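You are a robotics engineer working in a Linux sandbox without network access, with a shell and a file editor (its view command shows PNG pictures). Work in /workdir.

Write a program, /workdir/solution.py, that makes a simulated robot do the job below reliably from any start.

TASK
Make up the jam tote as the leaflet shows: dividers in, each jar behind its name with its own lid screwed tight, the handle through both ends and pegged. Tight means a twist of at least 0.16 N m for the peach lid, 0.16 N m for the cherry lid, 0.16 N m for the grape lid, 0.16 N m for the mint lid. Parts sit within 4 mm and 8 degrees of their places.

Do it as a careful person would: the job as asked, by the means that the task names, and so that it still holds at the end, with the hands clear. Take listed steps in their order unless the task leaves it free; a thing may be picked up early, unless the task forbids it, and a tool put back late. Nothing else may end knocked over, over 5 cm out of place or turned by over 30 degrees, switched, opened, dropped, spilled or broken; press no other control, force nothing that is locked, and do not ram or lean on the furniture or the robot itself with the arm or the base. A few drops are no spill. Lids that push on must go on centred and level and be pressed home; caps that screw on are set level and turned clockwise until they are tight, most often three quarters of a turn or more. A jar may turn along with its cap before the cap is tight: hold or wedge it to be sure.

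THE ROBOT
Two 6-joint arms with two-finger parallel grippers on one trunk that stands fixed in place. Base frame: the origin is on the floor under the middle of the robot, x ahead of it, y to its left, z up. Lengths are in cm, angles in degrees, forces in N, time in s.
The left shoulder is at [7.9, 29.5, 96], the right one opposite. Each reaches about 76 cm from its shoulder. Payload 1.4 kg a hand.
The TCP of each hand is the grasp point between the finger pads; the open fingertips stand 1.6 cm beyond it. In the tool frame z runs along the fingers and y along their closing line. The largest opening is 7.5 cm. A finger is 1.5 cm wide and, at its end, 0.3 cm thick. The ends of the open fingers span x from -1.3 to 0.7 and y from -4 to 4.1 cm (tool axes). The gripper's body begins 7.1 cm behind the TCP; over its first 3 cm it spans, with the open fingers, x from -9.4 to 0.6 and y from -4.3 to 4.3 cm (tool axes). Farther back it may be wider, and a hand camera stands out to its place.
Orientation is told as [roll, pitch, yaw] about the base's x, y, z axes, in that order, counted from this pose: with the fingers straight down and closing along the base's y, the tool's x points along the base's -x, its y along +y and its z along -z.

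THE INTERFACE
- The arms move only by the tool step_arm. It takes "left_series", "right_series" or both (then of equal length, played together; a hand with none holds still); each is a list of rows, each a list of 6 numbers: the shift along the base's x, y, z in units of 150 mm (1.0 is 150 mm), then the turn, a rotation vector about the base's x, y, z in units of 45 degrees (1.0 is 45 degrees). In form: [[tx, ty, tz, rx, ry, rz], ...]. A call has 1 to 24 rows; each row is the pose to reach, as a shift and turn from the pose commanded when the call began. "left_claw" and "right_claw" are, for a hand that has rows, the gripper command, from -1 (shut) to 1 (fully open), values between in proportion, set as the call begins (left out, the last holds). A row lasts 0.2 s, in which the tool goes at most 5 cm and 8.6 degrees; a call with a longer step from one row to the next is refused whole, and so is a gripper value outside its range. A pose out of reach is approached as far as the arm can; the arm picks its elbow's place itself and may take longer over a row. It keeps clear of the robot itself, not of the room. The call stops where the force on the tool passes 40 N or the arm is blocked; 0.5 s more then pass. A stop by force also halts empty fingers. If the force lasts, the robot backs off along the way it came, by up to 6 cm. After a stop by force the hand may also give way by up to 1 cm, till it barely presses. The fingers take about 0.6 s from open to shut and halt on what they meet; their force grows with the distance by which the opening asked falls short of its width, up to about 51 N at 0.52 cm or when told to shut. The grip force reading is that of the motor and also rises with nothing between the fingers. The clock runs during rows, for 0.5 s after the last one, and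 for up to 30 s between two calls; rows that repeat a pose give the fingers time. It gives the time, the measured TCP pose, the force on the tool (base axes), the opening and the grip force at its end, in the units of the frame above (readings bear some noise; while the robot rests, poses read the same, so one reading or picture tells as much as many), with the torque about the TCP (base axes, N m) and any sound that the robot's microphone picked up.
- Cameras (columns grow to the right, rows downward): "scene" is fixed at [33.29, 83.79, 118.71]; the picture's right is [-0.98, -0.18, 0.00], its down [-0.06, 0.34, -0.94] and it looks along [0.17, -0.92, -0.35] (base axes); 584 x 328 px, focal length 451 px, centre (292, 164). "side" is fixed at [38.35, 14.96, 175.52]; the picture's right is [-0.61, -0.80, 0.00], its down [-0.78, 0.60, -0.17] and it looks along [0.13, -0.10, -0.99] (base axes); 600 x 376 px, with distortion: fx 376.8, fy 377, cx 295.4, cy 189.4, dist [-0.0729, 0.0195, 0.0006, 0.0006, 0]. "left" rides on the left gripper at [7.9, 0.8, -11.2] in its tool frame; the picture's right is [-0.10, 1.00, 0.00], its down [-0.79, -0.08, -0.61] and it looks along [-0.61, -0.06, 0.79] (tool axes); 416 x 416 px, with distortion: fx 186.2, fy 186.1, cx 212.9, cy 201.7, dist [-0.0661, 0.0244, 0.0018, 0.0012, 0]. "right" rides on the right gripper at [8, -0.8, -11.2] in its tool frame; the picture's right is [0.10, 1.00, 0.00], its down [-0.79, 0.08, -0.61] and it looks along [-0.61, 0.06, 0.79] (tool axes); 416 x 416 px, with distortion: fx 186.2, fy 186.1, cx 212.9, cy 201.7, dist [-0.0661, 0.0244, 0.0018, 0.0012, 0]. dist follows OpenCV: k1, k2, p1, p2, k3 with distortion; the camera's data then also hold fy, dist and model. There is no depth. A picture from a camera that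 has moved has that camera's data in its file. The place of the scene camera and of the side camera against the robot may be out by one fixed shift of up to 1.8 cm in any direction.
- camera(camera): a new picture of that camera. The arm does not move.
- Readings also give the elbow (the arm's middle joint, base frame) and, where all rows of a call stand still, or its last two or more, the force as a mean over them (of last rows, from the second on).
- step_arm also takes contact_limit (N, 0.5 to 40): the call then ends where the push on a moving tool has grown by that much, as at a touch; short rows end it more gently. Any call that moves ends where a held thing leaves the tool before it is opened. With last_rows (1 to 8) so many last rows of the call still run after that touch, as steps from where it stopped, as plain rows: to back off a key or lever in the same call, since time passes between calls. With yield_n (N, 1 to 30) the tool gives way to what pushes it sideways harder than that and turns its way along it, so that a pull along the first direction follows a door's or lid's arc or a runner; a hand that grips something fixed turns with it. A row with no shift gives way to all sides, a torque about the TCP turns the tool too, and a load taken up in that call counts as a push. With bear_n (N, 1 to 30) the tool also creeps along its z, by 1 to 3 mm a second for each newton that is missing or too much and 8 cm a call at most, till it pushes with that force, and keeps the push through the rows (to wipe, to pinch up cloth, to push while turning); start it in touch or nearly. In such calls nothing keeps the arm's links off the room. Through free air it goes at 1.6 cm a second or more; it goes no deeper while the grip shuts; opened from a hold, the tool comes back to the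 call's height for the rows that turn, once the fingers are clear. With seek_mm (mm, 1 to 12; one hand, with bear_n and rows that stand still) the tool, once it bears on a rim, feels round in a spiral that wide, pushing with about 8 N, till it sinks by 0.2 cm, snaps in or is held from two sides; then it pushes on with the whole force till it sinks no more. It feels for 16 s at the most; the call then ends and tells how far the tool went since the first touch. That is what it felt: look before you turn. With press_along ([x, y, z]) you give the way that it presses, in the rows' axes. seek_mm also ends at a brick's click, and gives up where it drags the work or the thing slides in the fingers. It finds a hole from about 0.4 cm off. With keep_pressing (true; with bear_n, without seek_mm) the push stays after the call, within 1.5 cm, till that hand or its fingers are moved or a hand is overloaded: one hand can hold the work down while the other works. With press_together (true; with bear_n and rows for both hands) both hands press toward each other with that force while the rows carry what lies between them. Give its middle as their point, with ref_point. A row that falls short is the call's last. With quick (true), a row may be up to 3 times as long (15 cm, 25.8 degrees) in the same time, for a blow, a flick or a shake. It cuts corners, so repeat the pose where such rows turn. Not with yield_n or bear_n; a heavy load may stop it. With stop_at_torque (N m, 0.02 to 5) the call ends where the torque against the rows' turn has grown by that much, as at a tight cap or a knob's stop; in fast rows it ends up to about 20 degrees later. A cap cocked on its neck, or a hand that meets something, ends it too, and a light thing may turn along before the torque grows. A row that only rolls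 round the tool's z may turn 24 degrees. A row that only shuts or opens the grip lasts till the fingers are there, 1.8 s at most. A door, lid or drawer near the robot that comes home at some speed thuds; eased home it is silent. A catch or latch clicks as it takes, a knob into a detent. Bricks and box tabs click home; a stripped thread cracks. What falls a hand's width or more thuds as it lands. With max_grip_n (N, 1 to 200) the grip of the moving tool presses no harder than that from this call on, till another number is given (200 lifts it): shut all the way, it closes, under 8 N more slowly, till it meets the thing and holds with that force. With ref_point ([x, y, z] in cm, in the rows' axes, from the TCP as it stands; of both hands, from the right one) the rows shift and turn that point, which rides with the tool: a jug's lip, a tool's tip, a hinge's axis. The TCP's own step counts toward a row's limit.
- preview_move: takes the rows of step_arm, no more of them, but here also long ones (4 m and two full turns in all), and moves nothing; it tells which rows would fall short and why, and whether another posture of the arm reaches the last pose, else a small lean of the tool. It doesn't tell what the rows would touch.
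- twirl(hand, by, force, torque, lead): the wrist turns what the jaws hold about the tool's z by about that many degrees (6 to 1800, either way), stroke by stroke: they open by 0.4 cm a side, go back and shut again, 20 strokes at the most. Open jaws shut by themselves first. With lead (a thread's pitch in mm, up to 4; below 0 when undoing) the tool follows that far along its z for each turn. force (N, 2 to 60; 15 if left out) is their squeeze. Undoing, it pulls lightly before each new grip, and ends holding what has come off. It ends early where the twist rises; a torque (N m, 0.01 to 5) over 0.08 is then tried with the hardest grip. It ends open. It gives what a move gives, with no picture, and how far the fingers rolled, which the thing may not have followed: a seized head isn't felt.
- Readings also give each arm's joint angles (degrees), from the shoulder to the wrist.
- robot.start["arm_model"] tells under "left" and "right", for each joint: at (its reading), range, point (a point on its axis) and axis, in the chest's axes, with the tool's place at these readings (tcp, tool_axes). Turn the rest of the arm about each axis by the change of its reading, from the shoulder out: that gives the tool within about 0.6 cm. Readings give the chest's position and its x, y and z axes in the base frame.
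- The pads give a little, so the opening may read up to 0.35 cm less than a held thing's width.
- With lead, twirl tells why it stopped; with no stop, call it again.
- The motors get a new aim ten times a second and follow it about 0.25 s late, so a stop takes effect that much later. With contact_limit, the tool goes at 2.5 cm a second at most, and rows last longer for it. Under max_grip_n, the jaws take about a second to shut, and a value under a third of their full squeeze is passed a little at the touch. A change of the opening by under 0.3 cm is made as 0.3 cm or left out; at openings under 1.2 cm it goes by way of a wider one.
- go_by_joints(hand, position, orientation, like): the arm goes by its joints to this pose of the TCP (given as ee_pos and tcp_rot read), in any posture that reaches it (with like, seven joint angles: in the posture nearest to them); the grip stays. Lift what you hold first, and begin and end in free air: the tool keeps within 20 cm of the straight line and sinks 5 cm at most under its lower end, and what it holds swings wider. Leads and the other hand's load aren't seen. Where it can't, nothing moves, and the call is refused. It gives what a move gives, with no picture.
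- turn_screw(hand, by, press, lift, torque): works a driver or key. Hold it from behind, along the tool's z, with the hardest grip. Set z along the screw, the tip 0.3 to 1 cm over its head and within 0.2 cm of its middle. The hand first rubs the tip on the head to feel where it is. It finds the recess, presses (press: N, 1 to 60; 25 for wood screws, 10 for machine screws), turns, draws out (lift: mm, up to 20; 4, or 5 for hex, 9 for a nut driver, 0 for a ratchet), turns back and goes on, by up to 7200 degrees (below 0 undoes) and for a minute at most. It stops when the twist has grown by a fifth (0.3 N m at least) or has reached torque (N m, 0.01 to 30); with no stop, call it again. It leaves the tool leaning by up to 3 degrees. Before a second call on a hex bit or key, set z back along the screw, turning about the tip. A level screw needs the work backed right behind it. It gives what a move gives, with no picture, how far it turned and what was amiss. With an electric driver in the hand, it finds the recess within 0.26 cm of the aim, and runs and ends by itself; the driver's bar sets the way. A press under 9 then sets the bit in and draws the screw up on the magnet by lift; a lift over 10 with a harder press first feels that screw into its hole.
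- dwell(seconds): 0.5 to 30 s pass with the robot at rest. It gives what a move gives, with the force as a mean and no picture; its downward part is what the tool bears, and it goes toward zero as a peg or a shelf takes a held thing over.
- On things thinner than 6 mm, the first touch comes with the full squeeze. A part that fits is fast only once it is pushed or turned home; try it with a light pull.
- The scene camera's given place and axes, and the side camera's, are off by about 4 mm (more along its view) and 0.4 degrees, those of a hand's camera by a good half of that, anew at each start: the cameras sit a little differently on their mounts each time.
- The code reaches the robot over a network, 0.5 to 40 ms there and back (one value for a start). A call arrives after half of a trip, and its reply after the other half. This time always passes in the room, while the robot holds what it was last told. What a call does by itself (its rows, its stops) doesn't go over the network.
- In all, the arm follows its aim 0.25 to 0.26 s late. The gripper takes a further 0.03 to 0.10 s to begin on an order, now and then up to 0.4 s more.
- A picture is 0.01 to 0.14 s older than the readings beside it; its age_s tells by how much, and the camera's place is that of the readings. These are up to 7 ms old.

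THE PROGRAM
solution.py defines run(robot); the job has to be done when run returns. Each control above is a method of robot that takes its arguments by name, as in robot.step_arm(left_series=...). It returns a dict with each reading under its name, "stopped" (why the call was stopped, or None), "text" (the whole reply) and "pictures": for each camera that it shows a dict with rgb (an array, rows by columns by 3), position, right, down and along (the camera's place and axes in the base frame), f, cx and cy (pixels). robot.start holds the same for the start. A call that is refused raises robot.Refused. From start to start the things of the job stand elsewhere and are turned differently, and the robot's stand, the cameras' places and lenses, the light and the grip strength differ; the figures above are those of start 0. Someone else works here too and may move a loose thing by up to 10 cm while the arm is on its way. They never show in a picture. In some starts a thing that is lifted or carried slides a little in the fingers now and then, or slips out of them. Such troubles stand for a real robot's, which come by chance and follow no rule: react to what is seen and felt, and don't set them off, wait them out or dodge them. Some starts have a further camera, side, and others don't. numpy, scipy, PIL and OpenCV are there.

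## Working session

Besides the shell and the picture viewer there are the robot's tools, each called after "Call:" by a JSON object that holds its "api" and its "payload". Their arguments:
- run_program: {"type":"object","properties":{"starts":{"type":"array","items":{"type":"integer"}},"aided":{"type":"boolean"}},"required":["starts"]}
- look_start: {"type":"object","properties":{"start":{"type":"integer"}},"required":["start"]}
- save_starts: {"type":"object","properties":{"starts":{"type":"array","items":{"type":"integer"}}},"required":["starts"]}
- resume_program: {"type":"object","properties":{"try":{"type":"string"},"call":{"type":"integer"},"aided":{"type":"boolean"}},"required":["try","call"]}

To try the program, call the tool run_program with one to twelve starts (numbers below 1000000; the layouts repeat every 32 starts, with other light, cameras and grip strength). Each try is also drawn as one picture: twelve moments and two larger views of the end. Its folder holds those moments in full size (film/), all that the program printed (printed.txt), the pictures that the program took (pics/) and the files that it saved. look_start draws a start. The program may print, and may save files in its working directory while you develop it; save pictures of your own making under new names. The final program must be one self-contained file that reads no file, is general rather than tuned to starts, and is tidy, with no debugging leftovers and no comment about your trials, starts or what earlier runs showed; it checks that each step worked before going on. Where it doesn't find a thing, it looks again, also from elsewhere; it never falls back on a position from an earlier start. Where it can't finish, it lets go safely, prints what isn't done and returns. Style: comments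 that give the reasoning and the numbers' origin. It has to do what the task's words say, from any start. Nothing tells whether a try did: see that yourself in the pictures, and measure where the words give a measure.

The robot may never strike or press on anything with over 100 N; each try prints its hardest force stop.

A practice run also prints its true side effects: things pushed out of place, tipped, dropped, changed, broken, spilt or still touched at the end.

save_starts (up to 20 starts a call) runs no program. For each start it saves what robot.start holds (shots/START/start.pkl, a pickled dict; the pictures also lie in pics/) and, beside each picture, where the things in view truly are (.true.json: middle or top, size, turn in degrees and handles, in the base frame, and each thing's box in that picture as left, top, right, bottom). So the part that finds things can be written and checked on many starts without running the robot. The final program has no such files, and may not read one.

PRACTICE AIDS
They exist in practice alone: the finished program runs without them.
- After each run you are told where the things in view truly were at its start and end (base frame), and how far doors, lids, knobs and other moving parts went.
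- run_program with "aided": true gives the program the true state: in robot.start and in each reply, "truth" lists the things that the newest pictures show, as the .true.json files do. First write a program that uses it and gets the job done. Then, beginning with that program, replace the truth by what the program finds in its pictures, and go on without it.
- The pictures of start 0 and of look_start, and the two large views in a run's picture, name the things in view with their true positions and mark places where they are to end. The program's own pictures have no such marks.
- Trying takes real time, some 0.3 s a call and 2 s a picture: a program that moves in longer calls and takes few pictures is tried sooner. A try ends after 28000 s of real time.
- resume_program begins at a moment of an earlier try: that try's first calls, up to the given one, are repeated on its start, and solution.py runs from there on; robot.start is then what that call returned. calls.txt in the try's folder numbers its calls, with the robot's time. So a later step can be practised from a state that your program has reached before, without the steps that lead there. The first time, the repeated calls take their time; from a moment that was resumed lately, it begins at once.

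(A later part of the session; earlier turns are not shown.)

```bash
cd /workdir && cat src/70_world.py src/80_looking.py
```

```text
# ---------------------------------------------------------------- what lies where

BOARD_HEIGHT = 74.8  # of its top above the floor; the match with the pictures settles the rest
GRID = 0.3  # cm per cell of the maps in which things are searched for


class Thing:
    """A loose part. It rides on its parent: the tote, a jar, the bar, a hand, or nothing."""

    def __init__(self, name, shape, colour, yaws, weight, solid=None):
        self.name, self.shape, self.colour, self.yaws, self.solid = name, shape, colour, yaws, solid or shape
        self.weight = weight  # N, as the arms' sag shows it
        self.parent = self.local = self.rest = None  # rest: how it lay before it was taken
        self.support = 0.0, 0
        self.last = None  # where it was when it got lost
        self.astray = False  # it did not show where it should
        self.missed = False  # a search for it was in vain
        self.handled = False  # only then may it be in the tote, or have fallen over
        self.shunned = []  # (arm, tool axes) of grips that have failed on it
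        self.turned = 0.0  # of a lid: the degrees that the hand has made with it
        self.tight = False

    @property
    def T(self):
        return self.parent.T @ self.local if self.parent else self.local

    def put(self, T, parent=None, cm=(0.3, 0.3, 0.02), degrees=(0.2, 0.2, 3)):
        """Sets its pose, and how unsure that is along and about its own axes, the third taken upright."""
        self.parent, self.local = parent, inv(parent.T) @ T if parent else T
        spread = both(align(EZ, T[2, :3])) * np.r_[cm, np.multiply(degrees, DEG)]
        spread[5] *= 1 if len(self.yaws) > 1 else 0.01  # a round thing's turn does not show
        self.cov = self.play = spread @ spread.T + 1e-12 * np.eye(6)
        self.astray = self.missed = False

    def lose(self):
        self.last, self.parent, self.local = self.T, None, None

    def disturb(self, share=1.0):
        self.cov = self.cov + share ** 2 * self.play

    def rides_on(self, what):
        return self.parent is what or isinstance(self.parent, Thing) and self.parent.rides_on(what)

    def seen_from(self, host):
        """Its pose in the frame of something that it rides on, or is."""
        return np.eye(4) if self is host else self.parent.seen_from(host) @ self.local

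    def doubt(self, wide):
        return Free(self.T[:3, 3], both(self.T) @ np.linalg.cholesky(self.cov + wide ** 2 * self.play))


def resting(thing, R):
    """The pose of a thing with axes R that rests on the board, its middle over the origin."""
    x, y, _ = R @ thing.solid.middle
    return pose((-x, -y, -(np.vstack(thing.solid.corners) @ R[2]).min()), R)


def colour_map(views, colours, z, xs, ys, scene=()):
    """A map of how much the plane at height z looks like any of some colours, averaged over the views.
    Cells that no view shows, being out of frame or behind the scene, read as undecided, and so do
    those whose colour is that of the known thing beyond them."""
    points = np.stack(np.broadcast_arrays(xs[None], ys[:, None], z), -1).reshape(-1, 3)
    total, weight = np.full(len(points), 0.03), np.full(len(points), 0.15)
    for picture, camera, hands in views:
        local = apply(inv(camera), points)
        pixels = picture.project(local)
        seen = picture.inside(pixels)
        tint = chroma(picture.colours(pixels.reshape(len(ys), -1, 2))).reshape(-1, 2)[seen]
        far, material = cast(list(scene) + hands, camera, unit(local[seen]))[:2]
        like = np.max([likeness(tint, CHROMA[MATERIAL[colour]]) for colour in colours], 0)
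        counts = (far > np.linalg.norm(local[seen], axis=1) - 0.2) * (1 - like * (material != UNKNOWN) * likeness(tint, CHROMA[material]))
        total[seen] += counts * like * counts
        weight[seen] += counts
    return (total / weight).reshape(len(ys), -1).astype(np.float32)


def best_places(image, xs, ys, shape, attitude, yaws, count):
    """The (merit, pose) at which a shape's outline, seen from above, is best filled in a colour map."""
    step, found = xs[1] - xs[0], []
    n = int((shape.radius * 2 + 1.5) / step)
    for yaw in yaws:
        T = flat(0, 0, yaw) @ attitude
        corners = apply(T, np.vstack(shape.corners))[:, :2]
        outline = cv2.convexHull(np.rint(8 * (corners / step + n)).astype(np.int32))
        inner = cv2.fillConvexPoly(np.zeros((2 * n + 1,) * 2, np.float32), outline, 1, shift=3)
        ring = cv2.dilate(inner, np.ones((9, 9))) - cv2.dilate(inner, np.ones((3, 3)))
        merit = cv2.filter2D(image, -1, inner / inner.sum() - 0.9 * ring / ring.sum(), borderType=cv2.BORDER_REPLICATE)
        peaks = np.argwhere(merit == cv2.dilate(merit, np.ones((7, 7))))
        for i, j in peaks[np.argsort(-merit[tuple(peaks.T)])[:count]]:
            found.append((float(merit[i, j]), shifted(T, (xs[j], ys[i], 0))))
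    best = []
    for merit, T in sorted(found, key=lambda f: -f[0]):
        if all(norm(apply(T, shape.middle) - apply(U, shape.middle)) > 1.5 for _, U in best):
            best.append((merit, T))
    return best[:count]


def find_board(pictures):
    """The board's pose in the base frame, to a centimetre or two, from its blue."""
    views = [(p, p.told, []) for p in pictures]
    xs, ys = np.arange(25, 100, 0.8), np.arange(-60, 60, 0.8)
    image = colour_map(views, ["board"], BOARD_HEIGHT, xs, ys)
    return best_places(image, xs, ys, BOARD, pose((0, 0, BOARD_HEIGHT)), np.arange(-30, 31, 2), 1)[0][1]


def hand_shapes(gap):
    return [(FINGERS[k], pose((0, k * gap / 2, 0))) for k in (-1, 1)] + [(PALM, np.eye(4))]


class World:
    def __init__(self, robot):
        self.robot = robot
        self.arms = self.left, self.right = Arm(robot, "left"), Arm(robot, "right")
        self.left.other, self.right.other = self.right, self.left
        self.tote = Thing("tote", TOTE, "wood", np.arange(-60, 61, 6), 2.0)
        self.bar = Thing("handle", BAR, "walnut", np.arange(-90, 90, 3), 0.35)
        self.dividers = [Thing("divider", DIVIDER, "walnut", np.arange(-90, 90, 15), 0.07) for _ in SLOT_Y]
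        self.pegs = [Thing("peg", PEG, "peg", [0], 0.02) for _ in range(2)]
        self.jars = {f: Thing(f + " jar", JARS[f], f + " jam", [0], 1.05, GLASS) for f in FLAVOURS}
        self.lids = {f: Thing(f + " lid", LIDS[f], f, [0], 0.13) for f in FLAVOURS}
        self.things = [self.tote, self.bar, *self.jars.values(), *self.lids.values(), *self.dividers, *self.pegs]
        self.views = []  # recent pictures, with their cameras' true poses and the hands in them

    @property
    def known(self):
        return [t for t in self.things if t.local is not None]

    def with_riders(self, thing):
        return [t for t in self.things if t is thing or t.rides_on(thing)]

    def shapes(self, skip=()):
        return [(BOARD, np.eye(4))] + [(t.shape, t.T) for t in self.known if t not in skip]

    def hands(self):
        return [(shape, arm.T @ T) for arm in self.arms for shape, T in hand_shapes(arm.gap)]

    def compare(self, arms, pictures, known, focus, wide, scatter=0):
        """Matches pictures with the model, the loose things in `focus` being `wide` times less sure.
        With `scatter`, the match starts from a random guess of the hands' poses."""
        doubts = {arm: arm.doubt() for arm in self.arms}
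        for arm in arms:
            doubts[arm].z = scatter * RNG.normal(size=6)
        doubts.update({t: t.doubt(wide * (t in focus and not isinstance(t.parent, Thing))) for t in known})
        chain = lambda owner: (chain(getattr(owner, "parent", None)) + [doubts[owner]]) if owner else []
        capped = [lid.parent for lid in self.lids.values()]  # a lid shows far better than its jar
        things = [Placed(t.shape, t.T, chain(t), t, t not in capped) for t in known]
        hands = [Placed(shape, a.T @ T, chain(a), measure=False) for a in self.arms for shape, T in hand_shapes(a.gap)]
        match = Match([(Placed(picture, arm.T @ arm.mount, chain(arm)), [Placed(BOARD, np.eye(4)), *things, *hands])
                       for arm, picture in zip(arms, pictures)])
        for arm in arms:
            match.search([doubts[arm]], 2.5 if wide > 3 else 1.0)
        for thing in focus:
            match.search([doubts[thing]])
        return match.refine(), doubts, sorted(things, key=lambda placed: len(placed.chain))

    def best_match(self, arms, pictures, known, focus):
        """Compares ever more widely till all fits. None if the pictures do not fit at all."""
        if not known:  # at first the readings may be so far off that a single match goes astray
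            trials = [self.compare(arms, pictures, [], [], 0, scatter) for scatter in np.linspace(0, 1.8, 24)]
            best = max(trials, key=lambda trial: trial[0].support()[0])
            return best if best[0].support()[0] > 0.52 and best[0].support()[1] > 80 else None
        best, best_merit, focus = None, -np.inf, [t for t in focus if t in known]
        for wide in (0, 2, 5):
            trial = self.compare(arms, pictures, known, focus, wide)
            fits = [trial[0].support(view=k) for k in range(len(arms))]
            shares = [share for share, count in fits + [trial[0].support(t) for t in focus] if count >= 12]
            if all(share > 0.4 and count > 40 for share, count in fits):
                if sum(shares) > best_merit + 0.1:  # a wider search has to fit clearly better
                    best, best_merit = trial, sum(shares)
                if min(shares) > 0.47:
                    break
        return best

    def look(self, *arms, focus=()):
        """Takes a picture with each arm's camera and brings hands and things into line with it.
        Things in `focus` are searched for nearby. False if nothing fits."""
        pictures, tote = [arm.picture() for arm in arms], self.tote
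        for thing in self.known:
            thing.disturb(0.15)
        best = self.best_match(arms, pictures, self.known, focus)
        share, count = best[0].support(tote) if best else (0, np.inf)
        if tote.local is not None and share < 0.3 and count > 60:  # a tote that has moved would spoil the fit
            moved = self.with_riders(tote)
            best = self.best_match(arms, pictures, [t for t in self.known if t not in moved], focus)
            for thing in moved if best else ():
                thing.support, tote.astray = (0.0, 0), True
        if best is None:
            return False
        self.match, doubts, things = best
        for arm in self.arms:
            arm.learn(doubts[arm])
        for placed in things:
            thing, T = placed.name, placed.T
            thing.local = inv(thing.parent.T) @ T if thing.parent else T
            thing.cov = both(T).T @ doubts[thing].cov @ both(T)
            thing.support = self.match.support(thing)
            if thing.support[1] >= 25:
                thing.astray = thing.support[0] < 0.2
        self.views = self.views[-5:] + [(picture, arm.T @ arm.mount, self.hands()) for arm, picture in zip(arms, pictures)]
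        return True

    def align_camera(self, arm, pictures):
        """Corrects a camera's place on its hand from where the open fingers show."""
        free = Free(arm.mount[:3, 3], np.diag([0.2] * 3 + [0.2 * DEG] * 3))
        hand = [Placed(shape, T, measure=shape is not PALM) for shape, T in hand_shapes(arm.gap)]
        match = Match([(Placed(picture, arm.mount, [free]), hand) for picture in pictures])
        match.search()
        if match.refine().support()[0] > 0.3:
            arm.mount = free.motion() @ arm.mount

    # -- finding things

    def attitudes(self, thing):
        """The ways in which a thing may rest on the board."""
        falls = thing in self.pegs or thing.handled and thing in [*self.dividers, *self.jars.values()]
        return [resting(thing, R) for R in [np.eye(3), turn(EX, 90)][:1 + falls]]

    def seats(self, thing):
        """The places that are made for a thing, on the board and in the tote, as (host, position)."""
        tote, flavour = self.tote, thing.name.split()[0]
        if thing in self.pegs:
            seats = [(None, (-10.5, y, 0.2)) for y in (-3.8, -8.2)] + [(self.bar, (0, y, PEG_Z)) for y in pm(PEG_Y)]
        elif thing in self.dividers:
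            seats = [(None, (STAND_X, y, 0)) for y in STAND_Y] + [(tote, (0, y, FLOOR_Z)) for y in SLOT_Y]
        elif thing is self.bar:
            seats = [(None, (11.5, -4, 1.8)), (tote, (0, 0, HOLE_Z - 0.1))]
        elif thing in self.jars.values():
            seats = [(tote, (0, CELL_Y[flavour], FLOOR_Z))]
        else:
            seats = [] if thing is tote else [(self.jars[flavour], (0, 0, z)) for z in (LID_REST, LID_SEAT)]
        return [(host, p) for host, p in seats if host is None or thing.handled and host.local is not None]

    def fit(self, thing, T, views, cm, degrees):
        """Matches a thing near a pose. Gives the share of its edges found, their number, and the pose."""
        upright = T[2, 2] > 0.7
        lean = 5 if thing in self.pegs and upright else 0.3
        yaw = 0.01 if upright and len(thing.yaws) == 1 else degrees
        free = Free(apply(T, thing.shape.middle), np.diag([cm, cm, 0.03, lean * DEG, lean * DEG, yaw * DEG]))
        group = self.with_riders(thing)
        placed = [Placed(t.shape, T @ t.seen_from(thing), [free], t, t is thing or t.shape in LIDS.values()) for t in group]
        rest = self.shapes(group)
        match = Match([(Placed(picture, camera), placed + [Placed(*s, measure=False) for s in rest + hands])
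                       for picture, camera, hands in views])
        match.search()
        return (*match.refine().support(), free.motion() @ T)

    def find(self, thing, views):
        """Searches the views for a thing and takes the best place if its edges are there."""
        xs, ys = np.arange(-24, 22, GRID), np.arange(-36, 36, GRID)
        others = self.with_riders(thing)
        guesses = [(host.T @ pose(p) if host else pose(p), 0.3, 3, host) for host, p in self.seats(thing)]
        for attitude in self.attitudes(thing):
            z = min(apply(attitude, thing.shape.middle + EZ * (thing in self.pegs))[2], 2.6)
            image = colour_map(views, {t.colour for t in others}, z, xs, ys, self.shapes(others))
            yaws = thing.yaws if attitude[2, 2] > 0.7 or len(thing.yaws) > 1 else np.arange(0, 360, 20)
            places = [T for merit, T in best_places(image, xs, ys, thing.shape, attitude, yaws, 4) if merit > 0.12]
            if thing in self.pegs and attitude[2, 2] < 0.7:  # the map shows its head, but hardly its thin shaft
                places = [about(apply(T, (0, 0, 2.5)), turn(EZ, yaw)) @ T for T in places for yaw in (0, 180, 90, 270)]
            guesses += [(T, 0.6, (yaws[-1] - yaws[0]) / len(yaws), None) for T in places]
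        best, best_merit = None, 0.43  # true places score 0.55 to 0.85, false ones up to 0.35
        inside = np.array([c.mean(0) for c in thing.solid.corners])
        for T, cm, degrees, host in guesses:
            if (np.abs(T[:2, 3]) > BOARD.high[0, :2]).any():
                T = shifted(T, BOARD.low[0, 2] * EZ)  # on the table beside the board
            share, count, T = self.fit(thing, T, views, cm, degrees)
            points = apply(T, inside)
            taken = any((t.solid.distance(apply(inv(t.T), points), np.ones(len(points))) < 0.1).any()
                        for t in self.known if t not in others and t is not host)
            merit = share * count / (count + 8)
            if merit > best_merit and not taken:
                best, best_merit = (T, host), merit
            if best_merit > 0.65:
                break
        if best is not None:
            thing.put(*best)
            for y in STAND_Y if thing in self.dividers else ():  # a stand keeps a divider straight
                seat = pose((thing.T[0, 3], y, 0))
                if abs(seat[0, 3] - STAND_X) < 2 and np.abs(thing.T - seat).max() < 0.3:
                    thing.put(seat, None, (0.3, 0.05, 0.02), (0.2, 0.2, 0.5))
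        return best is not None


# ---------------------------------------------------------------- where to look from


def park(world, arm):
    T = arm.base @ pose((34, arm.sign * 32, 101), aimed(-arm.sign * 10, 15))
    if norm(twist(arm.T, T)[:3]) > 3:
        travel(world, arm, T)


def in_view(arm, T, points, scene, gap):
    """The share of some points that the arm's camera sees with the tool at T."""
    camera = T @ arm.mount
    local = apply(inv(camera), points)
    far = cast(scene + [(shape, T @ U) for shape, U in hand_shapes(gap)], camera, unit(local))[0]
    return (arm.lens.inside(arm.lens.project(local), 15) & (far > np.linalg.norm(local, axis=1) - 0.3)).mean()


def viewpoint(world, arm, points, postures=None, distance=18, given=None):
    """A tool pose from which the arm's camera sees most of some points from close by. With the
    `postures` of the other arm, it keeps clear of them and looks across that arm's line of sight."""
    n, target = 8000, points.mean(0)
    R = aimed(RNG.uniform(-140, 140, n), RNG.uniform(-15, 50, n), RNG.uniform(-25, 25, n))
    # The fingers fill the picture's lower half, so the target goes into the upper one.
    rays = unit(np.c_[RNG.uniform(-0.55, 0.55, n), RNG.uniform(-0.7, -0.25, n), np.ones(n)])
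    ranges = distance * RNG.uniform(0.85, 1.9, n)
    T = poses(target - np.einsum("nij,nj->ni", R, apply(arm.mount, rays * ranges[:, None])), R)
    T, ranges = np.concatenate([arm.T[None], T]), np.r_[0, ranges]
    eyes = (T @ arm.mount)[:, :3, 3]
    ranges[0] = norm(eyes[0] - target)
    q, leeway = arm.solve(T)
    merit = (-ranges / distance - 0.002 * np.abs(q - arm.q).max(1) + 0.01 * np.minimum(leeway, 15)
             - 0.01 * np.maximum(np.abs(q[:, 4]) - 60, 0))
    merit[0] += 0.2  # staying saves a move
    scene = list(given or world.shapes())
    if postures is not None:
        tool = arm.other.pose(postures[0])
        across = np.cross(unit(target - eyes), unit(target - (tool @ arm.other.mount)[:3, 3]))
        merit += 1.5 * np.minimum(np.linalg.norm(across, axis=1), 0.85)
    else:
        tool = arm.other.T
    scene += [(shape, tool @ T) for shape, T in hand_shapes(arm.other.gap)]
    order = np.flatnonzero(leeway > 5)
    # A first sieve with a few balls leaves out what is plainly too near the other arm.
    centres, sizes = arm_balls(arm.other, arm.other.q if postures is None else postures, BODY_BALLS)
    for ball in BODY_BALLS[[0, 3, 12, 15, -1]]:
        gaps = cdist(T[order] @ np.r_[ball[:3], 1] @ np.eye(4, 3), centres.reshape(-1, 3)) - np.tile(sizes, len(centres))
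        order = order[gaps.min(1) > ball[3] + 3]
    order = order[np.argsort(-merit[order])]
    best, best_merit, tried = None, -np.inf, 0
    for part in np.array_split(order, len(order) // 40 + 1):
        for i in part[clearance(world, arm, q[part], own_balls(arm, coarse=True), others=postures) > ROOM + 0.5]:
            value = merit[i] + 1.5 * np.log(in_view(arm, T[i], points, scene, arm.gap) + 0.02)
            if value > best_merit:
                best, best_merit = T[i], value
            tried += 1
        if tried > 50:
            break
    if best is None and distance < 26:
        return viewpoint(world, arm, points, postures, 1.25 * distance, given)
    if best is None:
        raise NoWay(f"no place for the {arm.side} camera")
    return best


def outline(shape, T, around=None, radius=np.inf):
    """Some dozens of points on a shape's edges, in the world, near a point if one is given."""
    points = apply(T, shape.points)
    if around is not None:
        points = points[np.linalg.norm(points - around, axis=1) < radius]
    return points[::len(points) // 40 + 1]


def inspect(world, arm, points, focus=(), distance=18):
    """Takes an arm's camera to some points and looks at them."""
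    T = viewpoint(world, arm, points, distance=distance)
    if norm(twist(arm.T, T)) > 0.1:
        travel(world, arm, T)
    return world.look(arm, focus=focus)


def search_for(world, things, views=()):
    """Finds things in the given views, or else in new ones: where they were, then all over the board.
    True if all are found."""
    missing = [t for t in things if not (views and world.find(t, views))]
    was = [(t.last if t.local is None else t.T)[:2, 3] for t in missing if t.local is not None or t.last is not None]
    fresh = []
    for x, y in was + [(-8, -6), (-6, 14), (-6, -18), (8, -12), (8, 14), (0, 0), (-14, 24), (-14, -24)]:
        if not missing:
            break
        arm = min(world.arms, key=lambda a: (a.held is not None, -a.sign * y))
        patch = np.array([(x + dx, y + dy, 1.5) for dx in (-6, 0, 6) for dy in (-7, 0, 7)])
        with contextlib.suppress(NoWay):
            if abs(arm.other.T[1, 3] - y) < 25 and not arm.other.held:
                park(world, arm.other)
            if inspect(world, arm, patch, distance=22):
                fresh.append(world.views[-1])
                missing = [t for t in missing if not world.find(t, fresh[-3:])]
    for thing in missing:
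        thing.missed = True
    return not missing


def require(world, thing):
    """Makes sure that a thing's place is known."""
    if (thing.local is None or thing.astray) and not search_for(world, [thing]):
        raise Trouble(f"cannot find the {thing.name}")


def lock_on(world, arm):
    """Calibrates an arm on the board, high above the things, till two views in a row agree. Gives them."""
    world.views = []
    for x, y, z, course, tilt in ((-11, 19, 21, 25, 22), (-15, 14, 27, 0, 5), (-9, 21, 25, 30, 15),
                                  (-13, 16, 23, 12, 12), (-16, 20, 26, 20, 20)):
        if not world.look(arm):
            arm.forget()
            world.views = []
        if len(world.views) == 2:
            return world.views
        swing(world, arm, [arm.solve(pose((x, arm.sign * y, z), aimed(-arm.sign * course, tilt)))[0]])
    raise Trouble(f"the {arm.side} camera does not find the board")


def survey(world):
    """Looks over the table from high up with both hands, and finds the board and what shows of the parts."""
    pictures = {}
    for arm in world.arms:
        swing(world, arm, [arm.solve(arm.base @ pose((40, arm.sign * 14, 101), aimed(-arm.sign * 8, 12)))[0]])
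        pictures[arm] = arm.picture()
    fixed = [Picture(data) for name, data in world.robot.start["pictures"].items() if name not in ("left", "right")]
    base = inv(find_board(fixed + list(pictures.values())))
    for arm in world.arms:
        arm.base = base
        world.align_camera(arm, [pictures[arm], arm.lens])
    world.views = [view for arm in world.arms for view in lock_on(world, arm)]
    for thing in world.things:
        world.find(thing, world.views)
```

```bash
cd /workdir && cat src/75_paths.py && cat tools/scen.py tools/hook.py tools/variant.py tools/st.py
```

```text
# ---------------------------------------------------------------- keeping clear

RNG = np.random.default_rng(1)
ROOM = 1.3  # clearance on the way, where the hand strays by up to a centimetre
NO_BALLS = np.zeros((0, 4))


def load_balls(thing, grip):
    """Points on and in a thing, in the frame of the tool that holds it with `grip` (thing in tool)."""
    points, middle = thing.solid.points[::7], thing.solid.middle
    points = np.vstack([points, middle + (points[::3] - middle) * (0.5, 0.5, 1)])
    return np.c_[apply(grip, points), np.zeros(len(points))]


def arm_balls(arm, q, balls):
    """Hand balls (tool frame) and balls along the links in the world, for a stack of joint angles."""
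    T, joints, axes = arm.chain(np.atleast_2d(q))
    hand = balls[:, :3] @ T[:, :3, :3].transpose(0, 2, 1) + T[:, None, :3, 3]
    shoulder, elbow, pitch, wrist = joints[:, 1:5].transpose(1, 0, 2)
    # The forearm starts 6 cm above the elbow, and the yaw motor stands out 10 cm from the wrist.
    crook = elbow + 6 * unit(np.cross(pitch - elbow, axes[:, 2]))
    links = [np.linspace(a, b, n, axis=1) for a, b, n in (((shoulder + elbow) / 2, elbow, 4), (crook, pitch, 7),
                                                         (wrist, wrist - 6.5 * axes[:, 4], 3))]
    return np.concatenate([hand, *links], 1), np.r_[balls[:, 3], np.full(14, 3.7)]


def own_balls(arm, gap=None, coarse=False):
    balls = hand_balls(arm.gap if gap is None else gap)
    if coarse:
        balls = np.vstack([balls[:-len(BODY_BALLS):3], BODY_BALLS])
    return np.vstack([balls, load_balls(arm.held, arm.held.local)]) if arm.held else balls


def clearances(world, arm, q, balls, skip=(), others=None, reach=2.5):
    """The distance (up to `reach`) from each ball of an arm to everything else, for a stack of joint
    angles. `others` are joint angles of the other arm to keep clear of instead of its present ones."""
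    points, radii = arm_balls(arm, q, balls)
    count, points = len(points), points.reshape(-1, 3)
    radii = np.tile(radii, count)
    x, y, z = points.T
    # The table ends 4 cm before the board. Off the board nothing else is modelled, so stay high: the
    # leaflet leans behind it, a heap of cloth may lie on its left, and the robot's stand is in front.
    far = np.minimum.reduce([np.maximum(z + 0.8, -22 - x), 0.89 * (18.5 - x) + 0.45 * z,
                             np.maximum.reduce([33 - np.abs(y), z - np.where(y > 0, 10.5, 2), -12 - x]),
                             np.maximum(x + 50, z - 25)])
    solids = [(BOARD, np.eye(4))] + [(t.solid, t.T) for t in world.known if t not in skip and not t.rides_on(arm)]
    low = np.flatnonzero(z - radii < max(apply(T, s.middle)[2] + s.radius for s, T in solids[1:] or solids) + reach)
    for shape, T in solids:
        far[low] = np.minimum(far[low], shape.distance(apply(inv(T), points[low]), radii[low] + reach))
    if others is None or len(others):
        centres, sizes = arm_balls(arm.other, arm.other.q if others is None else others, own_balls(arm.other, coarse=True))
        sizes, centres = np.tile(sizes, len(centres)) + 2.0, centres.reshape(-1, 3)
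        near = np.flatnonzero(box_distance(points, centres.min(0), centres.max(0)) < radii + sizes.max() + reach)
        far[near] = np.minimum(far[near], (cdist(points[near], centres) - sizes).min(1))
    return np.minimum((far - radii).reshape(count, -1), reach)


def clearance(*args, **options):
    return clearances(*args, **options).min(1)


def span(arm, a, b):
    """About how far the farthest part of the hand goes between two postures."""
    A, B = arm.pose(a), arm.pose(b)
    return max(norm(B[:3, 3] - A[:3, 3]), 0.3 * np.abs(b - a).max(), 15 * norm(twist(A, B)[3:]))


def standoff(world, arm, T, balls, others=None):
    """A pose in the open from which the tool can go straight to T."""
    back = -T[:3, 2] * (1, 1, 0)
    shifts = np.array([(side[0], side[1], up) for up in (2, 3.5, 6, 9) for side in
                       [(0, 0), *(k * unit(back)[:2] for k in (1.5, 3)), (1.5, 0), (-1.5, 0), (0, 1.5), (0, -1.5)]])
    shares = np.linspace(0, 1, 15) ** 1.2
    q, leeway = arm.solve(poses(T[:3, 3] + shifts[:, None] * shares[:, None], T[:3, :3]))
    each = clearances(world, arm, q.reshape(-1, 6), balls, others=others, reach=ROOM + 0.3).reshape(*leeway.shape, -1)
    clear = each.min(2)
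    # No part of the hand should pass a thing closer than it ends up to anything.
    squeeze = np.maximum(np.minimum(each[:, :1], 0.7) - each, 0).max((1, 2))
    merit = (clear[:, -1] - 2 * squeeze + 3 * np.minimum(clear - clear[:, :1], 0).min(1) + np.minimum(clear, 0.8).mean(1)
             - np.abs(shifts) @ (0.1, 0.1, 0.02) - 9 * (leeway.min(1) < 1) - 9 * (clear.min(1) < min(clear[0, 0], 0) - 0.03))
    return shifted(T, shifts[merit.argmax()])


def route(world, arm, goal, room):
    """Postures to pass on the way to a goal, with some room all round: none, one or two, and then the
    goal. Each leg is straight in the joints. None if there is no way."""
    balls, start = own_balls(arm, coarse=True), arm.q
    ends = clearance(world, arm, np.array([start, goal]), balls)
    nodes, checked = [start, goal], {}

    def free(a, b):
        if (a, b) not in checked:
            q = np.linspace(nodes[a], nodes[b], int(span(arm, nodes[a], nodes[b]) / 1.2) + 3)
            # Next to a tight start or goal the full room cannot be asked for.
            need = np.minimum.reduce([np.full(len(q), room)] + [
                there - 0.15 + 0.1 * np.abs(q - end).max(1) for there, end in zip(ends, (start, goal))])
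            checked[a, b] = (clearance(world, arm, q, balls, reach=room + 0.1) > need - 1e-6).all()
        return checked[a, b]

    if free(0, 1):
        return [goal]
    for low, high, scatter in ((2, 9, 1), (4, 15, 1.5), (10, 18, 0.5), (8, 26, 3), (16, 26, 1)):  # ever higher
        shares = RNG.choice([0, 0, 0.25, 0.5, 0.75, 1, 1], 70)[:, None]
        T = arm.pose(start + shares * (goal - start) + RNG.normal(size=(70, 6)) * 4 * max(scatter - 1, 0))
        T[:, :3, 3] += RNG.normal(size=(70, 3)) * 1.5 * scatter + np.outer(RNG.uniform(low, high, 70), (-0.3, 0, 1))
        q, leeway = arm.solve(T)
        nodes[2:] = q[(leeway > 3) & (clearance(world, arm, q, balls, reach=room + 0.4) > room + 0.3)]
        checked.clear()
        places = np.hstack([arm.pose(np.array(nodes))[:, :3, 3], 0.2 * np.array(nodes)])
        d = cdist(places, places)
        cost = d[0][:, None] + d + d[1][None] + 3 * (d > 0)
        for a, b in zip(*np.unravel_index(np.argsort(cost, None), cost.shape)):
            if min(a, b) > 1 and free(0, a) and free(b, 1) and (a == b or free(a, b)):
                return [nodes[i] for i in dict.fromkeys((a, b, 1))]
            if len(checked) > 160:
                break
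    return None


def swing(world, arm, postures):
    """Moves straight in the joints from posture to posture, halting at each. The wrist trails the other
    joints, so the pace drops from 2.8 to 1 cm a row where there is little room. False if it was stopped."""
    path, last = [], arm.q
    for q in postures:
        length = span(arm, last, q)
        u = np.linspace(0, 1, int(length) + 3)
        room = clearance(world, arm, last + np.outer(u, q - last), own_balls(arm, coarse=True), reach=4)
        rows = np.r_[0, np.cumsum(length * u[1] / np.clip(0.7 * room[1:], 1, 2.8))]
        shares = np.interp(rows[-1] * eased(int(rows[-1]) + 2), rows, u)
        path += list(last + np.outer(np.r_[shares, 1], q - last))
        last = q
    return arm.follow(path)


def withdraw(world, arm):
    """Takes the hand out into the open, if it is close to something. A held thing is first lifted
    straight out of whatever it sits in."""
    if arm.held:
        ups = np.arange(0, 4.5, 0.3)
        q = arm.solve(poses(arm.T[:3, 3] + np.outer(ups, EZ), arm.T[:3, :3]))[0]
        room = clearance(world, arm, q, load_balls(arm.held, arm.held.local), others=[], reach=0.35)
        if room.argmax():  # a shorter lift might be lost in the joints' friction
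            arm.follow(arm.line(shifted(arm.T, max(ups[room.argmax()] + 0.3, 1.5) * EZ), 0.6), free=False)
    balls = own_balls(arm)
    if clearance(world, arm, arm.q, balls, others=[])[0] < ROOM:
        arm.follow(arm.line(standoff(world, arm, arm.T, balls)), free=False)


def travel(world, arm, T):
    """Takes the tool to a pose in the open."""
    goal, leeway = arm.solve(T)
    if leeway < 0:
        raise Trouble(f"out of the {arm.side} arm's reach")
    for _ in range(2):
        withdraw(world, arm)
        postures = route(world, arm, goal, ROOM + 1) or route(world, arm, goal, ROOM)
        if not postures:
            raise NoWay(f"no free way for the {arm.side} arm")
        if swing(world, arm, postures):
            return
        if not arm.reply["stopped"]:
            raise NoWay(f"the {arm.side} arm would meet the robot")
        if "blocked" not in arm.reply["stopped"]:  # that alone may be no more than friction
            break
    raise Trouble(f"the {arm.side} arm was stopped: {arm.reply['stopped']}")
# practice scenarios: mishaps made on purpose, named in the variant's regex
def _spec(world):
    st = world.robot.start; k = np.r_[st['left_ee_pos'], st['right_ee_pos']]
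    return _V[min(_V, key=lambda v: norm(k - v))]
_DONE = set(); _best_turn = best_turn
def best_turn(world, arm, *a):
    thing = arm.held
    for kind, name in re.findall(r'(DROP|TIP|FLIP)=([\w ]+)', _spec(world)):
        if name in thing.name and id(thing) not in _DONE:
            _DONE.add(id(thing)); rng = np.random.default_rng(int(1000 * abs(arm.T[0, 3])))
            way = np.r_[rng.uniform(1.5, 4), -np.sign(thing.T[1, 3]) * rng.uniform(0, 3), 2.5]
            T = shifted(arm.T, way)
            if kind != 'DROP' or 1:
                axis = arm.T[:3, 1] if kind != 'DROP' else unit(np.cross(arm.T[:3, 1], EZ))
                options = [about(T[:3, 3], turn(axis, k * (25 if kind == 'DROP' else 50))) @ shifted(T, 2 * EZ * (kind != 'DROP')) for k in (1, -1)]
                T = max(options, key=lambda U: rate(world, arm, U[None], arm.gap, [], strict=False)[0])
            travel(world, arm, T); dev('SCEN drop at', thing.T[:3, 3], angle(thing.T[:3, 2], EZ))
            held, arm.held = arm.held, None; arm.grip(min(arm.gap + 2, WIDEST)); arm.held = held
            raise Trouble('(practice) dropped the ' + thing.name)
    return _best_turn(world, arm, *a)
_measure = measure
def measure(world, thing, goal, arm):
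    m = _measure(world, thing, goal, arm)
    if 'TAP' in _spec(world) and thing.shape is PEG and ('t', id(thing)) not in _DONE:
        _DONE.add(('t', id(thing))); return m + 0.5 * EZ
    return m
for _n in ('tap', 'fetch_peg', 'stand_up', 'perch_bar'): _wrap(_n)
# ---- dev hooks (never part of the final program)
import pickle, time, traceback, builtins
np.set_printoptions(suppress=True, linewidth=200, precision=2)
_log = open('dev.txt', 'w'); _N = [0, 0]; _W = [None]
def dev(*a): builtins.print('[%d]' % _N[0], *a, file=_log, flush=True)
def print(*a, **k):
    dev('PRINT', *a); builtins.print(*a, **k)
    if str(a[0]).startswith('Trouble'): save_state('trouble', True); truth(_W[0], '')
_TW = np.array([1, 1, 1, 57.3, 57.3, 57.3])
class _Robot:
    def __init__(s, r): s.r = r; s.start = r.start; s.Refused = r.Refused; s.truth = None
    def __getattr__(s, n):
        def call(**k):
            o = getattr(s.r, n)(**k); _N[0] += 1
            if o.get('stopped'): dev('STOPPED', o['stopped'])
            extra = [l for l in o['text'].split('\n') if n != 'camera' and ('reach' in l or not l.startswith(('left', 'right', 'clock', 'chest', 'truth', 'stop')))]
            if extra: dev('TEXT', extra)
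            if n == 'camera' and o.get('truth'): s.truth = o['truth']
            return o
        return call
def _draw(m, k, scale=2):
    pic = m.views[k][0].what; im = cv2.resize(pic.rgb.astype(np.uint8), None, fx=scale, fy=scale, interpolation=cv2.INTER_CUBIC)
    n = np.cumsum([0] + [len(e.owner) for e in m.edges])
    for p, h in zip(m.edges[k].pixels, m.hit[n[k]:n[k + 1]]):
        cv2.circle(im, tuple(np.round(((p + .5) * scale - .5) * 4).astype(int)), 2, (0, 255, 0) if h > .4 else (255, 0, 255), -1, cv2.LINE_AA, 2)
    return im[:300 * scale]
_look = World.look
def _look2(self, *arms, focus=(), **k):
    T0 = [a.T for a in arms]; F0 = [t.T for t in focus]; t0 = time.process_time()
    ok = _look(self, *arms, focus=focus, **k); m = self.match; m.linearise()
    if not ok: dev('look FAILED'); return ok
    cv2.imwrite('look%04d.jpg' % _N[0], np.hstack([_draw(m, i) for i in range(len(arms))])[..., ::-1], [1, 88])
    dev('look', ok, '%.1fs' % (time.process_time() - t0), *['%s %.2f/%d %s' % (a.side[0], *m.support(view=i), twist(T, a.T)[:3]) for i, (a, T) in enumerate(zip(arms, T0))],
        *['| %s %.2f/%d %s' % (t.name, *t.support, twist(T, t.T) * _TW) for t, T in zip(focus, F0)])
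    return ok
World.look = _look2
def _wrap(name, after=None):
    f = globals()[name]
    def g(*a, **k):
        n0 = _N[0]; t0 = time.process_time()
        try: r = f(*a, **k)
        except Trouble as e: dev(name, 'TROUBLE', e); raise
        dev(name, 'calls', _N[0] - n0, '%.1fs' % (time.process_time() - t0), after(r, *a, **k) if after else '')
        return r
    globals()[name] = g
def _ct(T): return 'at %s course %.0f tilt %.0f' % (T[:3, 3], heading(np.cross(T[:3, 1], EZ)), angle(T[:3, 2], -EZ))
_wrap('settle', lambda r, w, arm, goal, point, *a, **k: (r, twist(arm.T @ pose(point), goal @ pose(point)) * _TW))
_wrap('travel', lambda r, w, arm, T, **k: '%s %s q %s err %s' % (arm.side, _ct(T), arm.q.round(), twist(arm.T, T)[:3]))
_wrap('pick', lambda r, w, arm, thing, *a, **k: '%s %s gap %.2f' % (arm.side, thing.name, arm.gap))
for _n in ('set_in', 'survey', 'recover', 'put_down'): _wrap(_n)
_wrap('press_home', lambda r, arm, T, *a, **k: (r, twist(T, arm.held.T) * _TW))
_init = World.__init__
def _init2(self, robot): _init(self, robot); _W[0] = self
World.__init__ = _init2
def save_state(tag, views=False):
    import copy
    w = _W[0]; r = w.robot; keep = (w.views, getattr(w, 'match', None)); w.views, w.match, w.robot = [], None, None
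    for p, c, h in keep[0][-4:] * views: p = copy.copy(p); p.rgb = p.rgb.astype(np.uint8); w.views.append((p, c, h))
    for a in w.arms: a.robot = None; a.lens.rgb = None; a.reply = {'stopped': getattr(a, 'reply', {}).get('stopped'), 'text': ''}
    import copyreg, io
    shapes = {id(v): k for k, v in _shapes().items()}
    class P(pickle.Pickler):
        def persistent_id(s, o):
            if isinstance(o, Shape): return shapes[id(o)]
            if isinstance(o, type) and o.__name__ in _CLS and o is globals()[o.__name__]: return 'cls:' + o.__name__
    with open('state_%04d_%s.pkl' % (_N[0], tag), 'wb') as f: P(f).dump(w)
    w.views, w.match = keep; w.robot = r
    for a in w.arms: a.robot = r
    dev('STATE', tag)
_CLS = ('World', 'Arm', 'Thing', 'Filter', 'Kinematics', 'Picture')
def _shapes(): return dict(TOTE=TOTE, BAR=BAR, PALM=PALM, F1=FINGERS[1], F2=FINGERS[-1], DIVIDER=DIVIDER, PEG=PEG, GLASS=GLASS, **{'J' + k: v for k, v in JARS.items()}, **{'L' + k: v for k, v in LIDS.items()})
def load_state(data, robot):
    import io
    class U(pickle.Unpickler):
        def persistent_load(s, k): return globals()[k[4:]] if k.startswith('cls:') else _shapes()[k]
    w = U(io.BytesIO(data)).load(); w.robot = robot; _W[0] = w
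    for a in w.arms: a.robot = robot; a.__dict__.setdefault('shut', False); a.pinch = a.pinch[0] if isinstance(getattr(a, 'pinch', 0), tuple) else getattr(a, 'pinch', 0)
    for p, _, _ in w.views: p.rgb = p.rgb.astype(np.float32)
    for t in w.things:
        for k, v in dict(last=None, astray=False, handled=False, rest=None, weight=0.3, tightened=0.0, missed=False, shunned=[]).items(): t.__dict__.setdefault(k, v)
        if hasattr(t, 'play') and t.play.ndim == 1: t.play = np.diag(t.play ** 2)
    for a in w.arms:
        if not hasattr(a.kin, 'stops'): a.kin.stops = np.array([a.kin.low, a.kin.high]); a.kin.stops[0, 2] = 10
    return w
_run = run
def truth(w, key):
    dev('TRUTH', *['%s %s yaw %s tilt %s;' % (t['name'], t.get('centre'), t.get('yaw'), t.get('tilt')) for t in w.robot.truth or [] if key in t['name'] or t['name'] == 'wooden tote'])
def run(robot):
    try:
        if 'STATE' in globals():
            import base64, zlib
            _N[0] = STATE[0]; r = _Robot(robot); w = load_state(zlib.decompress(base64.b64decode(STATE[1])), r); work(w); finish(w)
        else: _run(_Robot(robot))
    except Exception: dev(traceback.format_exc()); builtins.print(traceback.format_exc()[-400:])
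    try: save_state('end')
    except Exception: dev(traceback.format_exc())
def rel(world, f):
    t = {t['name']: t for t in world.robot.truth or []}
    j, l = t.get(f + ' jam jar'), t.get(f + ' lid')
    if j and l: return 'REL %s %s %s %s %s %s' % (wrap(l['yaw'] - j['yaw']), j['yaw'], j['centre'], l['centre'][2], l['tilt'], [(x['centre'], x['yaw']) for n, x in t.items() if 'tote' in n and 'leaf' not in n])
_log2 = open('moves.txt', 'w'); _follow = Arm.follow
def _follow2(self, path, push=None, joints=None, **k):
    q0 = self.q.copy(); T0 = self.T; r = _follow(self, path, push=push, joints=joints, **k); goal = np.array(path)[-1]
    builtins.print('[%d]' % _N[0], self.side[0], 'q', self.q.round(1), 'asked', goal - q0, 'first', np.array(path)[0] - q0, 'miss', self.q - goal, 'j', ''.join(map(str, joints * 1)) if joints is not None else '-', 'xyz miss', twist(self.pose(goal), self.T)[:3], 'F', self.force, file=_log2, flush=True)
    return r
Arm.follow = _follow2
# variant.py "start:regex" ... -> tmp/x_var.py, which limits to_do() to matching steps for those starts (0..31)
import sys,pickle
V={}
for a in sys.argv[1:]:
    ss,r=a.split(':',1)
    for s in ss.split(','):
        st=pickle.load(open(f'/workdir/shots/{s}/start.pkl','rb')); V[tuple(list(st['left_ee_pos'])+list(st['right_ee_pos']))]=r
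open('/workdir/tmp/x_var.py','w').write('''import re
_V=%r
_to_do=to_do
def to_do(world):
    st=world.robot.start; k=np.r_[st['left_ee_pos'],st['right_ee_pos']]
    r=_V[min(_V,key=lambda v: norm(k-v))]
    return [s for s in _to_do(world) if re.search(r,s[0])]
'''%V)
exec(open('/workdir/tools/dev.py').read())
import types
os.chdir('/workdir/tmp'); sys.path.insert(0,'/workdir')
h=open('/workdir/tools/hook.py').read(); exec(h[h.index('_CLS = '):h.index('_run = run')].replace('_W[0] = w','pass')); os.chdir('/workdir')
def state(path):
    return load_state(open(glob.glob(path)[0],'rb').read(),None)
def load_pic(png):
    d=json.load(open(png[:-3]+'json')); d['rgb']=cv2.imread(png)[...,::-1]; return Picture(d)
def relook(w,png,**k):
    arm=getattr(w,png.split('_')[-1][:-4]); p=load_pic(png)
    arm.q=arm.kin.solve(p.told@inv(arm.mount))[0]; arm.errors.fade('local',0); arm.errors.P+=np.diag((0.1*arm.errors.sigma)**2); arm.picture=lambda:p
    return w.look(arm,**k)
def pics_upto(d,n,count):
    """the last pictures taken up to call n of the hook's counter"""
    cams=[int(l.split()[0]) for l in open(d+'/calls.txt') if l.split()[-1]=='camera']
    pics=[p for p in sorted(glob.glob(d+'/pics/*.png'),key=lambda p:int(os.path.basename(p).split('_')[0])) if not os.path.basename(p).startswith('000')]
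    assert len(cams)==len(pics),(len(cams),len(pics))
    return [p for c,p in zip(cams,pics) if c<=n][-count:]
```

```bash
cd /workdir && cat src/30_things.py
```

```text
# ---------------------------------------------------------------- the kit
# Sizes were measured in close-up pictures. Each part's origin is the middle of its underside
# (the bar's is its centre); the tote's long side is its y, and its names face -x.

FLAVOURS = ("peach", "cherry", "grape", "mint")  # along the name plates, from +y to -y
CELL_Y = dict(zip(FLAVOURS, (7.95, 2.65, -2.65, -7.95)))
SLOT_Y = (5.3, -5.3)
FLOOR_Z, WALL_Z, POST_Z = 0.6, 3.8, 12.6
POST_IN, POST_OUT = 10.4, 11.2
HOLE_Z = 10.7  # middle of the posts' holes, which are 0.1 wider than the bar on each side
BAR_HALF = np.array([0.7, 13.7, 0.6])
PEG_Y = 11.95  # the bar's peg holes
JAR_R, JAR_H, LID_R, LID_H = 2.2, 5.2, 2.3, 1.2
HEAD_R, SHAFT_R, SHAFT_H, PEG_H = 0.65, 0.25, 1.8, 3.3
LID_REST, LID_SEAT = 4.6, 4.3  # a lid's underside above the jar's foot: set on, and screwed home
PEG_Z = BAR_HALF[2] - SHAFT_H  # a peg's tip below the bar's axis, when its head rests on the bar
DIVIDER_HALF, DIVIDER_T, DIVIDER_H = 2.8, 0.4, 3.2
STAND_X, STAND_Y, STAND_H = -10.5, (7.5, 2.5), 0.97  # the dividers' stands on the board


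def tote_shape():
    s = Shape().box(pm(2.45), pm(POST_IN), (0, FLOOR_Z), "wood")
    s.box(pm(2.45), pm(0.2), (FLOOR_Z, WALL_Z), "wood")
    for k in (-1, 1):
        end = (k * POST_IN, k * POST_OUT)
        s.plate([(-3.25, 0), (3.25, 0), (3.25, WALL_Z), (1.8, 5), (-1.8, 5), (-3.25, WALL_Z)], end, "wood")
        for z in ((5, HOLE_Z - 0.7), (HOLE_Z + 0.7, POST_Z)):
            s.box(pm(1.8), end, z, "wood")
        for x in ((-1.8, -0.8), (0.8, 1.8)):
            s.box(x, end, (HOLE_Z - 0.7, HOLE_Z + 0.7), "wood")
        s.box((k * 2.88, k * 3.25), pm(POST_IN), (0, WALL_Z), "wood")
        for y in ((-POST_IN, -5.6), pm(5.0), (5.6, POST_IN)):  # the slots lie between these
            s.box((k * 2.45, k * 2.88), y, (FLOOR_Z, WALL_Z), "wood")
    for flavour, y in zip(FLAVOURS, (7.8, 2.6, -2.6, -7.8)):
        s.box((-3.26, -3.25), (y - 2.35, y + 2.35), (0.87, 3.06), flavour)
    return s.done()


def board_shape():
    """The board, origin on its top, with the peg block, the divider stands and the bar's rests."""
    s = Shape().box(pm(16.93), pm(26.43), (-0.8, 0), "board")
    s.box((-11.7, -9.3), (-9.6, -2.4), (0, 2.0), "wood")
    for y, k in itertools.product(STAND_Y, (-1, 1)):
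        s.box((STAND_X - 2, STAND_X + 2), (y + k * 0.42, y + k * 0.8), (0, STAND_H), "board")
    for y in (-12.5, 4.5):
        s.box((9.8, 13.2), (y - 0.5, y + 0.5), (0, 1.2), "board")
    return s.done()


def bar_shape():
    ring = lambda w, y, h: [(-w, y, -h), (w, y, -h), (w, y, h), (-w, y, h)]
    w, tip, h = BAR_HALF
    s = Shape().loft(ring(w, 0.55 - tip, h), ring(w, tip - 0.55, h), "walnut")
    for k in (-1, 1):
        s.loft(ring(w, k * (tip - 0.55), h), ring(w - 0.2, k * tip, h - 0.2), "walnut")
        for z in (-h, h):
            s.lathe([(0.34, z - 0.003), (0.34, z + 0.003)], "unknown", False, (0, k * PEG_Y))
            s.circle(0.34, z, (0, k * PEG_Y))
    return s.done()


def jar_shape(flavour):
    """What shows of a jar: the glass is too faint, so the jam inside and the label's borders."""
    s = Shape().lathe([(1.86, 0.4), (1.99, 0.8), (1.99, 3.35), (1.65, 4.42)], flavour + " jam")
    s.lathe([(JAR_R, 1.45), (JAR_R, 2.75)], "unknown", False)
    s.circle(JAR_R, 1.45)
    s.circle(JAR_R, 2.75)
    return s.done()


TOTE, BOARD, BAR = tote_shape(), board_shape(), bar_shape()
DIVIDER = Shape().box(pm(DIVIDER_HALF), pm(DIVIDER_T / 2), (0, DIVIDER_H), "walnut").done()
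PEG = Shape().lathe([(SHAFT_R, 0), (SHAFT_R, SHAFT_H)], "peg").lathe([(0.645, SHAFT_H), (0.645, 3.23)], "peg").done()
JARS = {f: jar_shape(f) for f in FLAVOURS}
GLASS = Shape().lathe([(JAR_R, 0), (JAR_R, 3.65), (1.95, 4.2), (1.95, JAR_H)], "unknown").done()
LIDS = {f: Shape().lathe([(2.26, 0), (2.26, LID_H)], f).done() for f in FLAVOURS}

# ---------------------------------------------------------------- the gripper
# A finger's sections, measured with the other hand's camera: tool z, back edge x, and the inner
# and outer face's y beyond the pad. Its front edge, toward the camera, is straight.

FINGER_FRONT = 0.63
FINGER_SECTIONS = np.array([(1.45, -0.48, 0.0, 0.31), (0.2, -1.62, 0.0, 0.53), (-1.2, -2.87, 0.08, 0.76),
                            (-2.8, -4.29, 0.17, 1.41), (-4.3, -6.01, 0.26, 2.03), (-5.5, -8.67, 0.33, 2.51)])
WIDEST = 7.5


def finger_shape(k):
    s = Shape()
    rings = [[(back, k * inner, z), (FINGER_FRONT, k * inner, z), (FINGER_FRONT, k * outer, z), (back, k * outer, z)]
             for z, back, inner, outer in FINGER_SECTIONS]
    for a, b in zip(rings, rings[1:]):
        s.loft(a, b, "grey")
    return s.done()


def finger_balls():
    """Balls (x, y, z, radius) that fill the finger on the +y side; points mark its edges."""
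    balls = []
    for z in (1.55, 1.2, 0.8, 0.4, 0.0, -0.5, -1.1, -1.8, -2.6, -3.5, -4.5, -5.5, -6.4):
        back, inner, outer = (np.interp(-z, -FINGER_SECTIONS[:, 0], c) for c in FINGER_SECTIONS.T[1:])
        r = (outer - inner) / 2 * (z < 1.5)
        n = int((FINGER_FRONT - back - 2 * r) / (0.3 + r)) + 2
        balls += [(x, (inner + outer) / 2, z, r) for x in np.linspace(back + r, FINGER_FRONT - r, n)]
        balls += [(x, outer, z, 0) for x in (back, FINGER_FRONT)]
    return np.array(balls)


FINGERS = {k: finger_shape(k) for k in (-1, 1)}
PALM = Shape().box((-9.4, 0.8), pm(6.5), (-9, -5.52), "grey").box((-7.4, -1.4), pm(3), (-20, -9), "grey").done()
FINGER_BALLS = finger_balls()
# The body (as the robot's description gives it), its motor, and the camera on its stalk.
BODY_BALLS = np.array([(x, y, -8.4, 1.9) for x in np.linspace(-8, -0.8, 4) for y in np.linspace(-3.1, 3.1, 4)]
                      + [(-4.4, 0, z, 3.3) for z in (-11, -14, -17)]
                      + [(x, 0, -11 - 0.2 * x, 1.0) for x in (0, 2, 4, 6)] + [(9.6, 0, -12.7, 2.4)])


def hand_balls(gap):
    finger = FINGER_BALLS + (0, gap / 2, 0, 0)
    return np.vstack([finger, finger * (1, -1, 1, 1), BODY_BALLS])
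```

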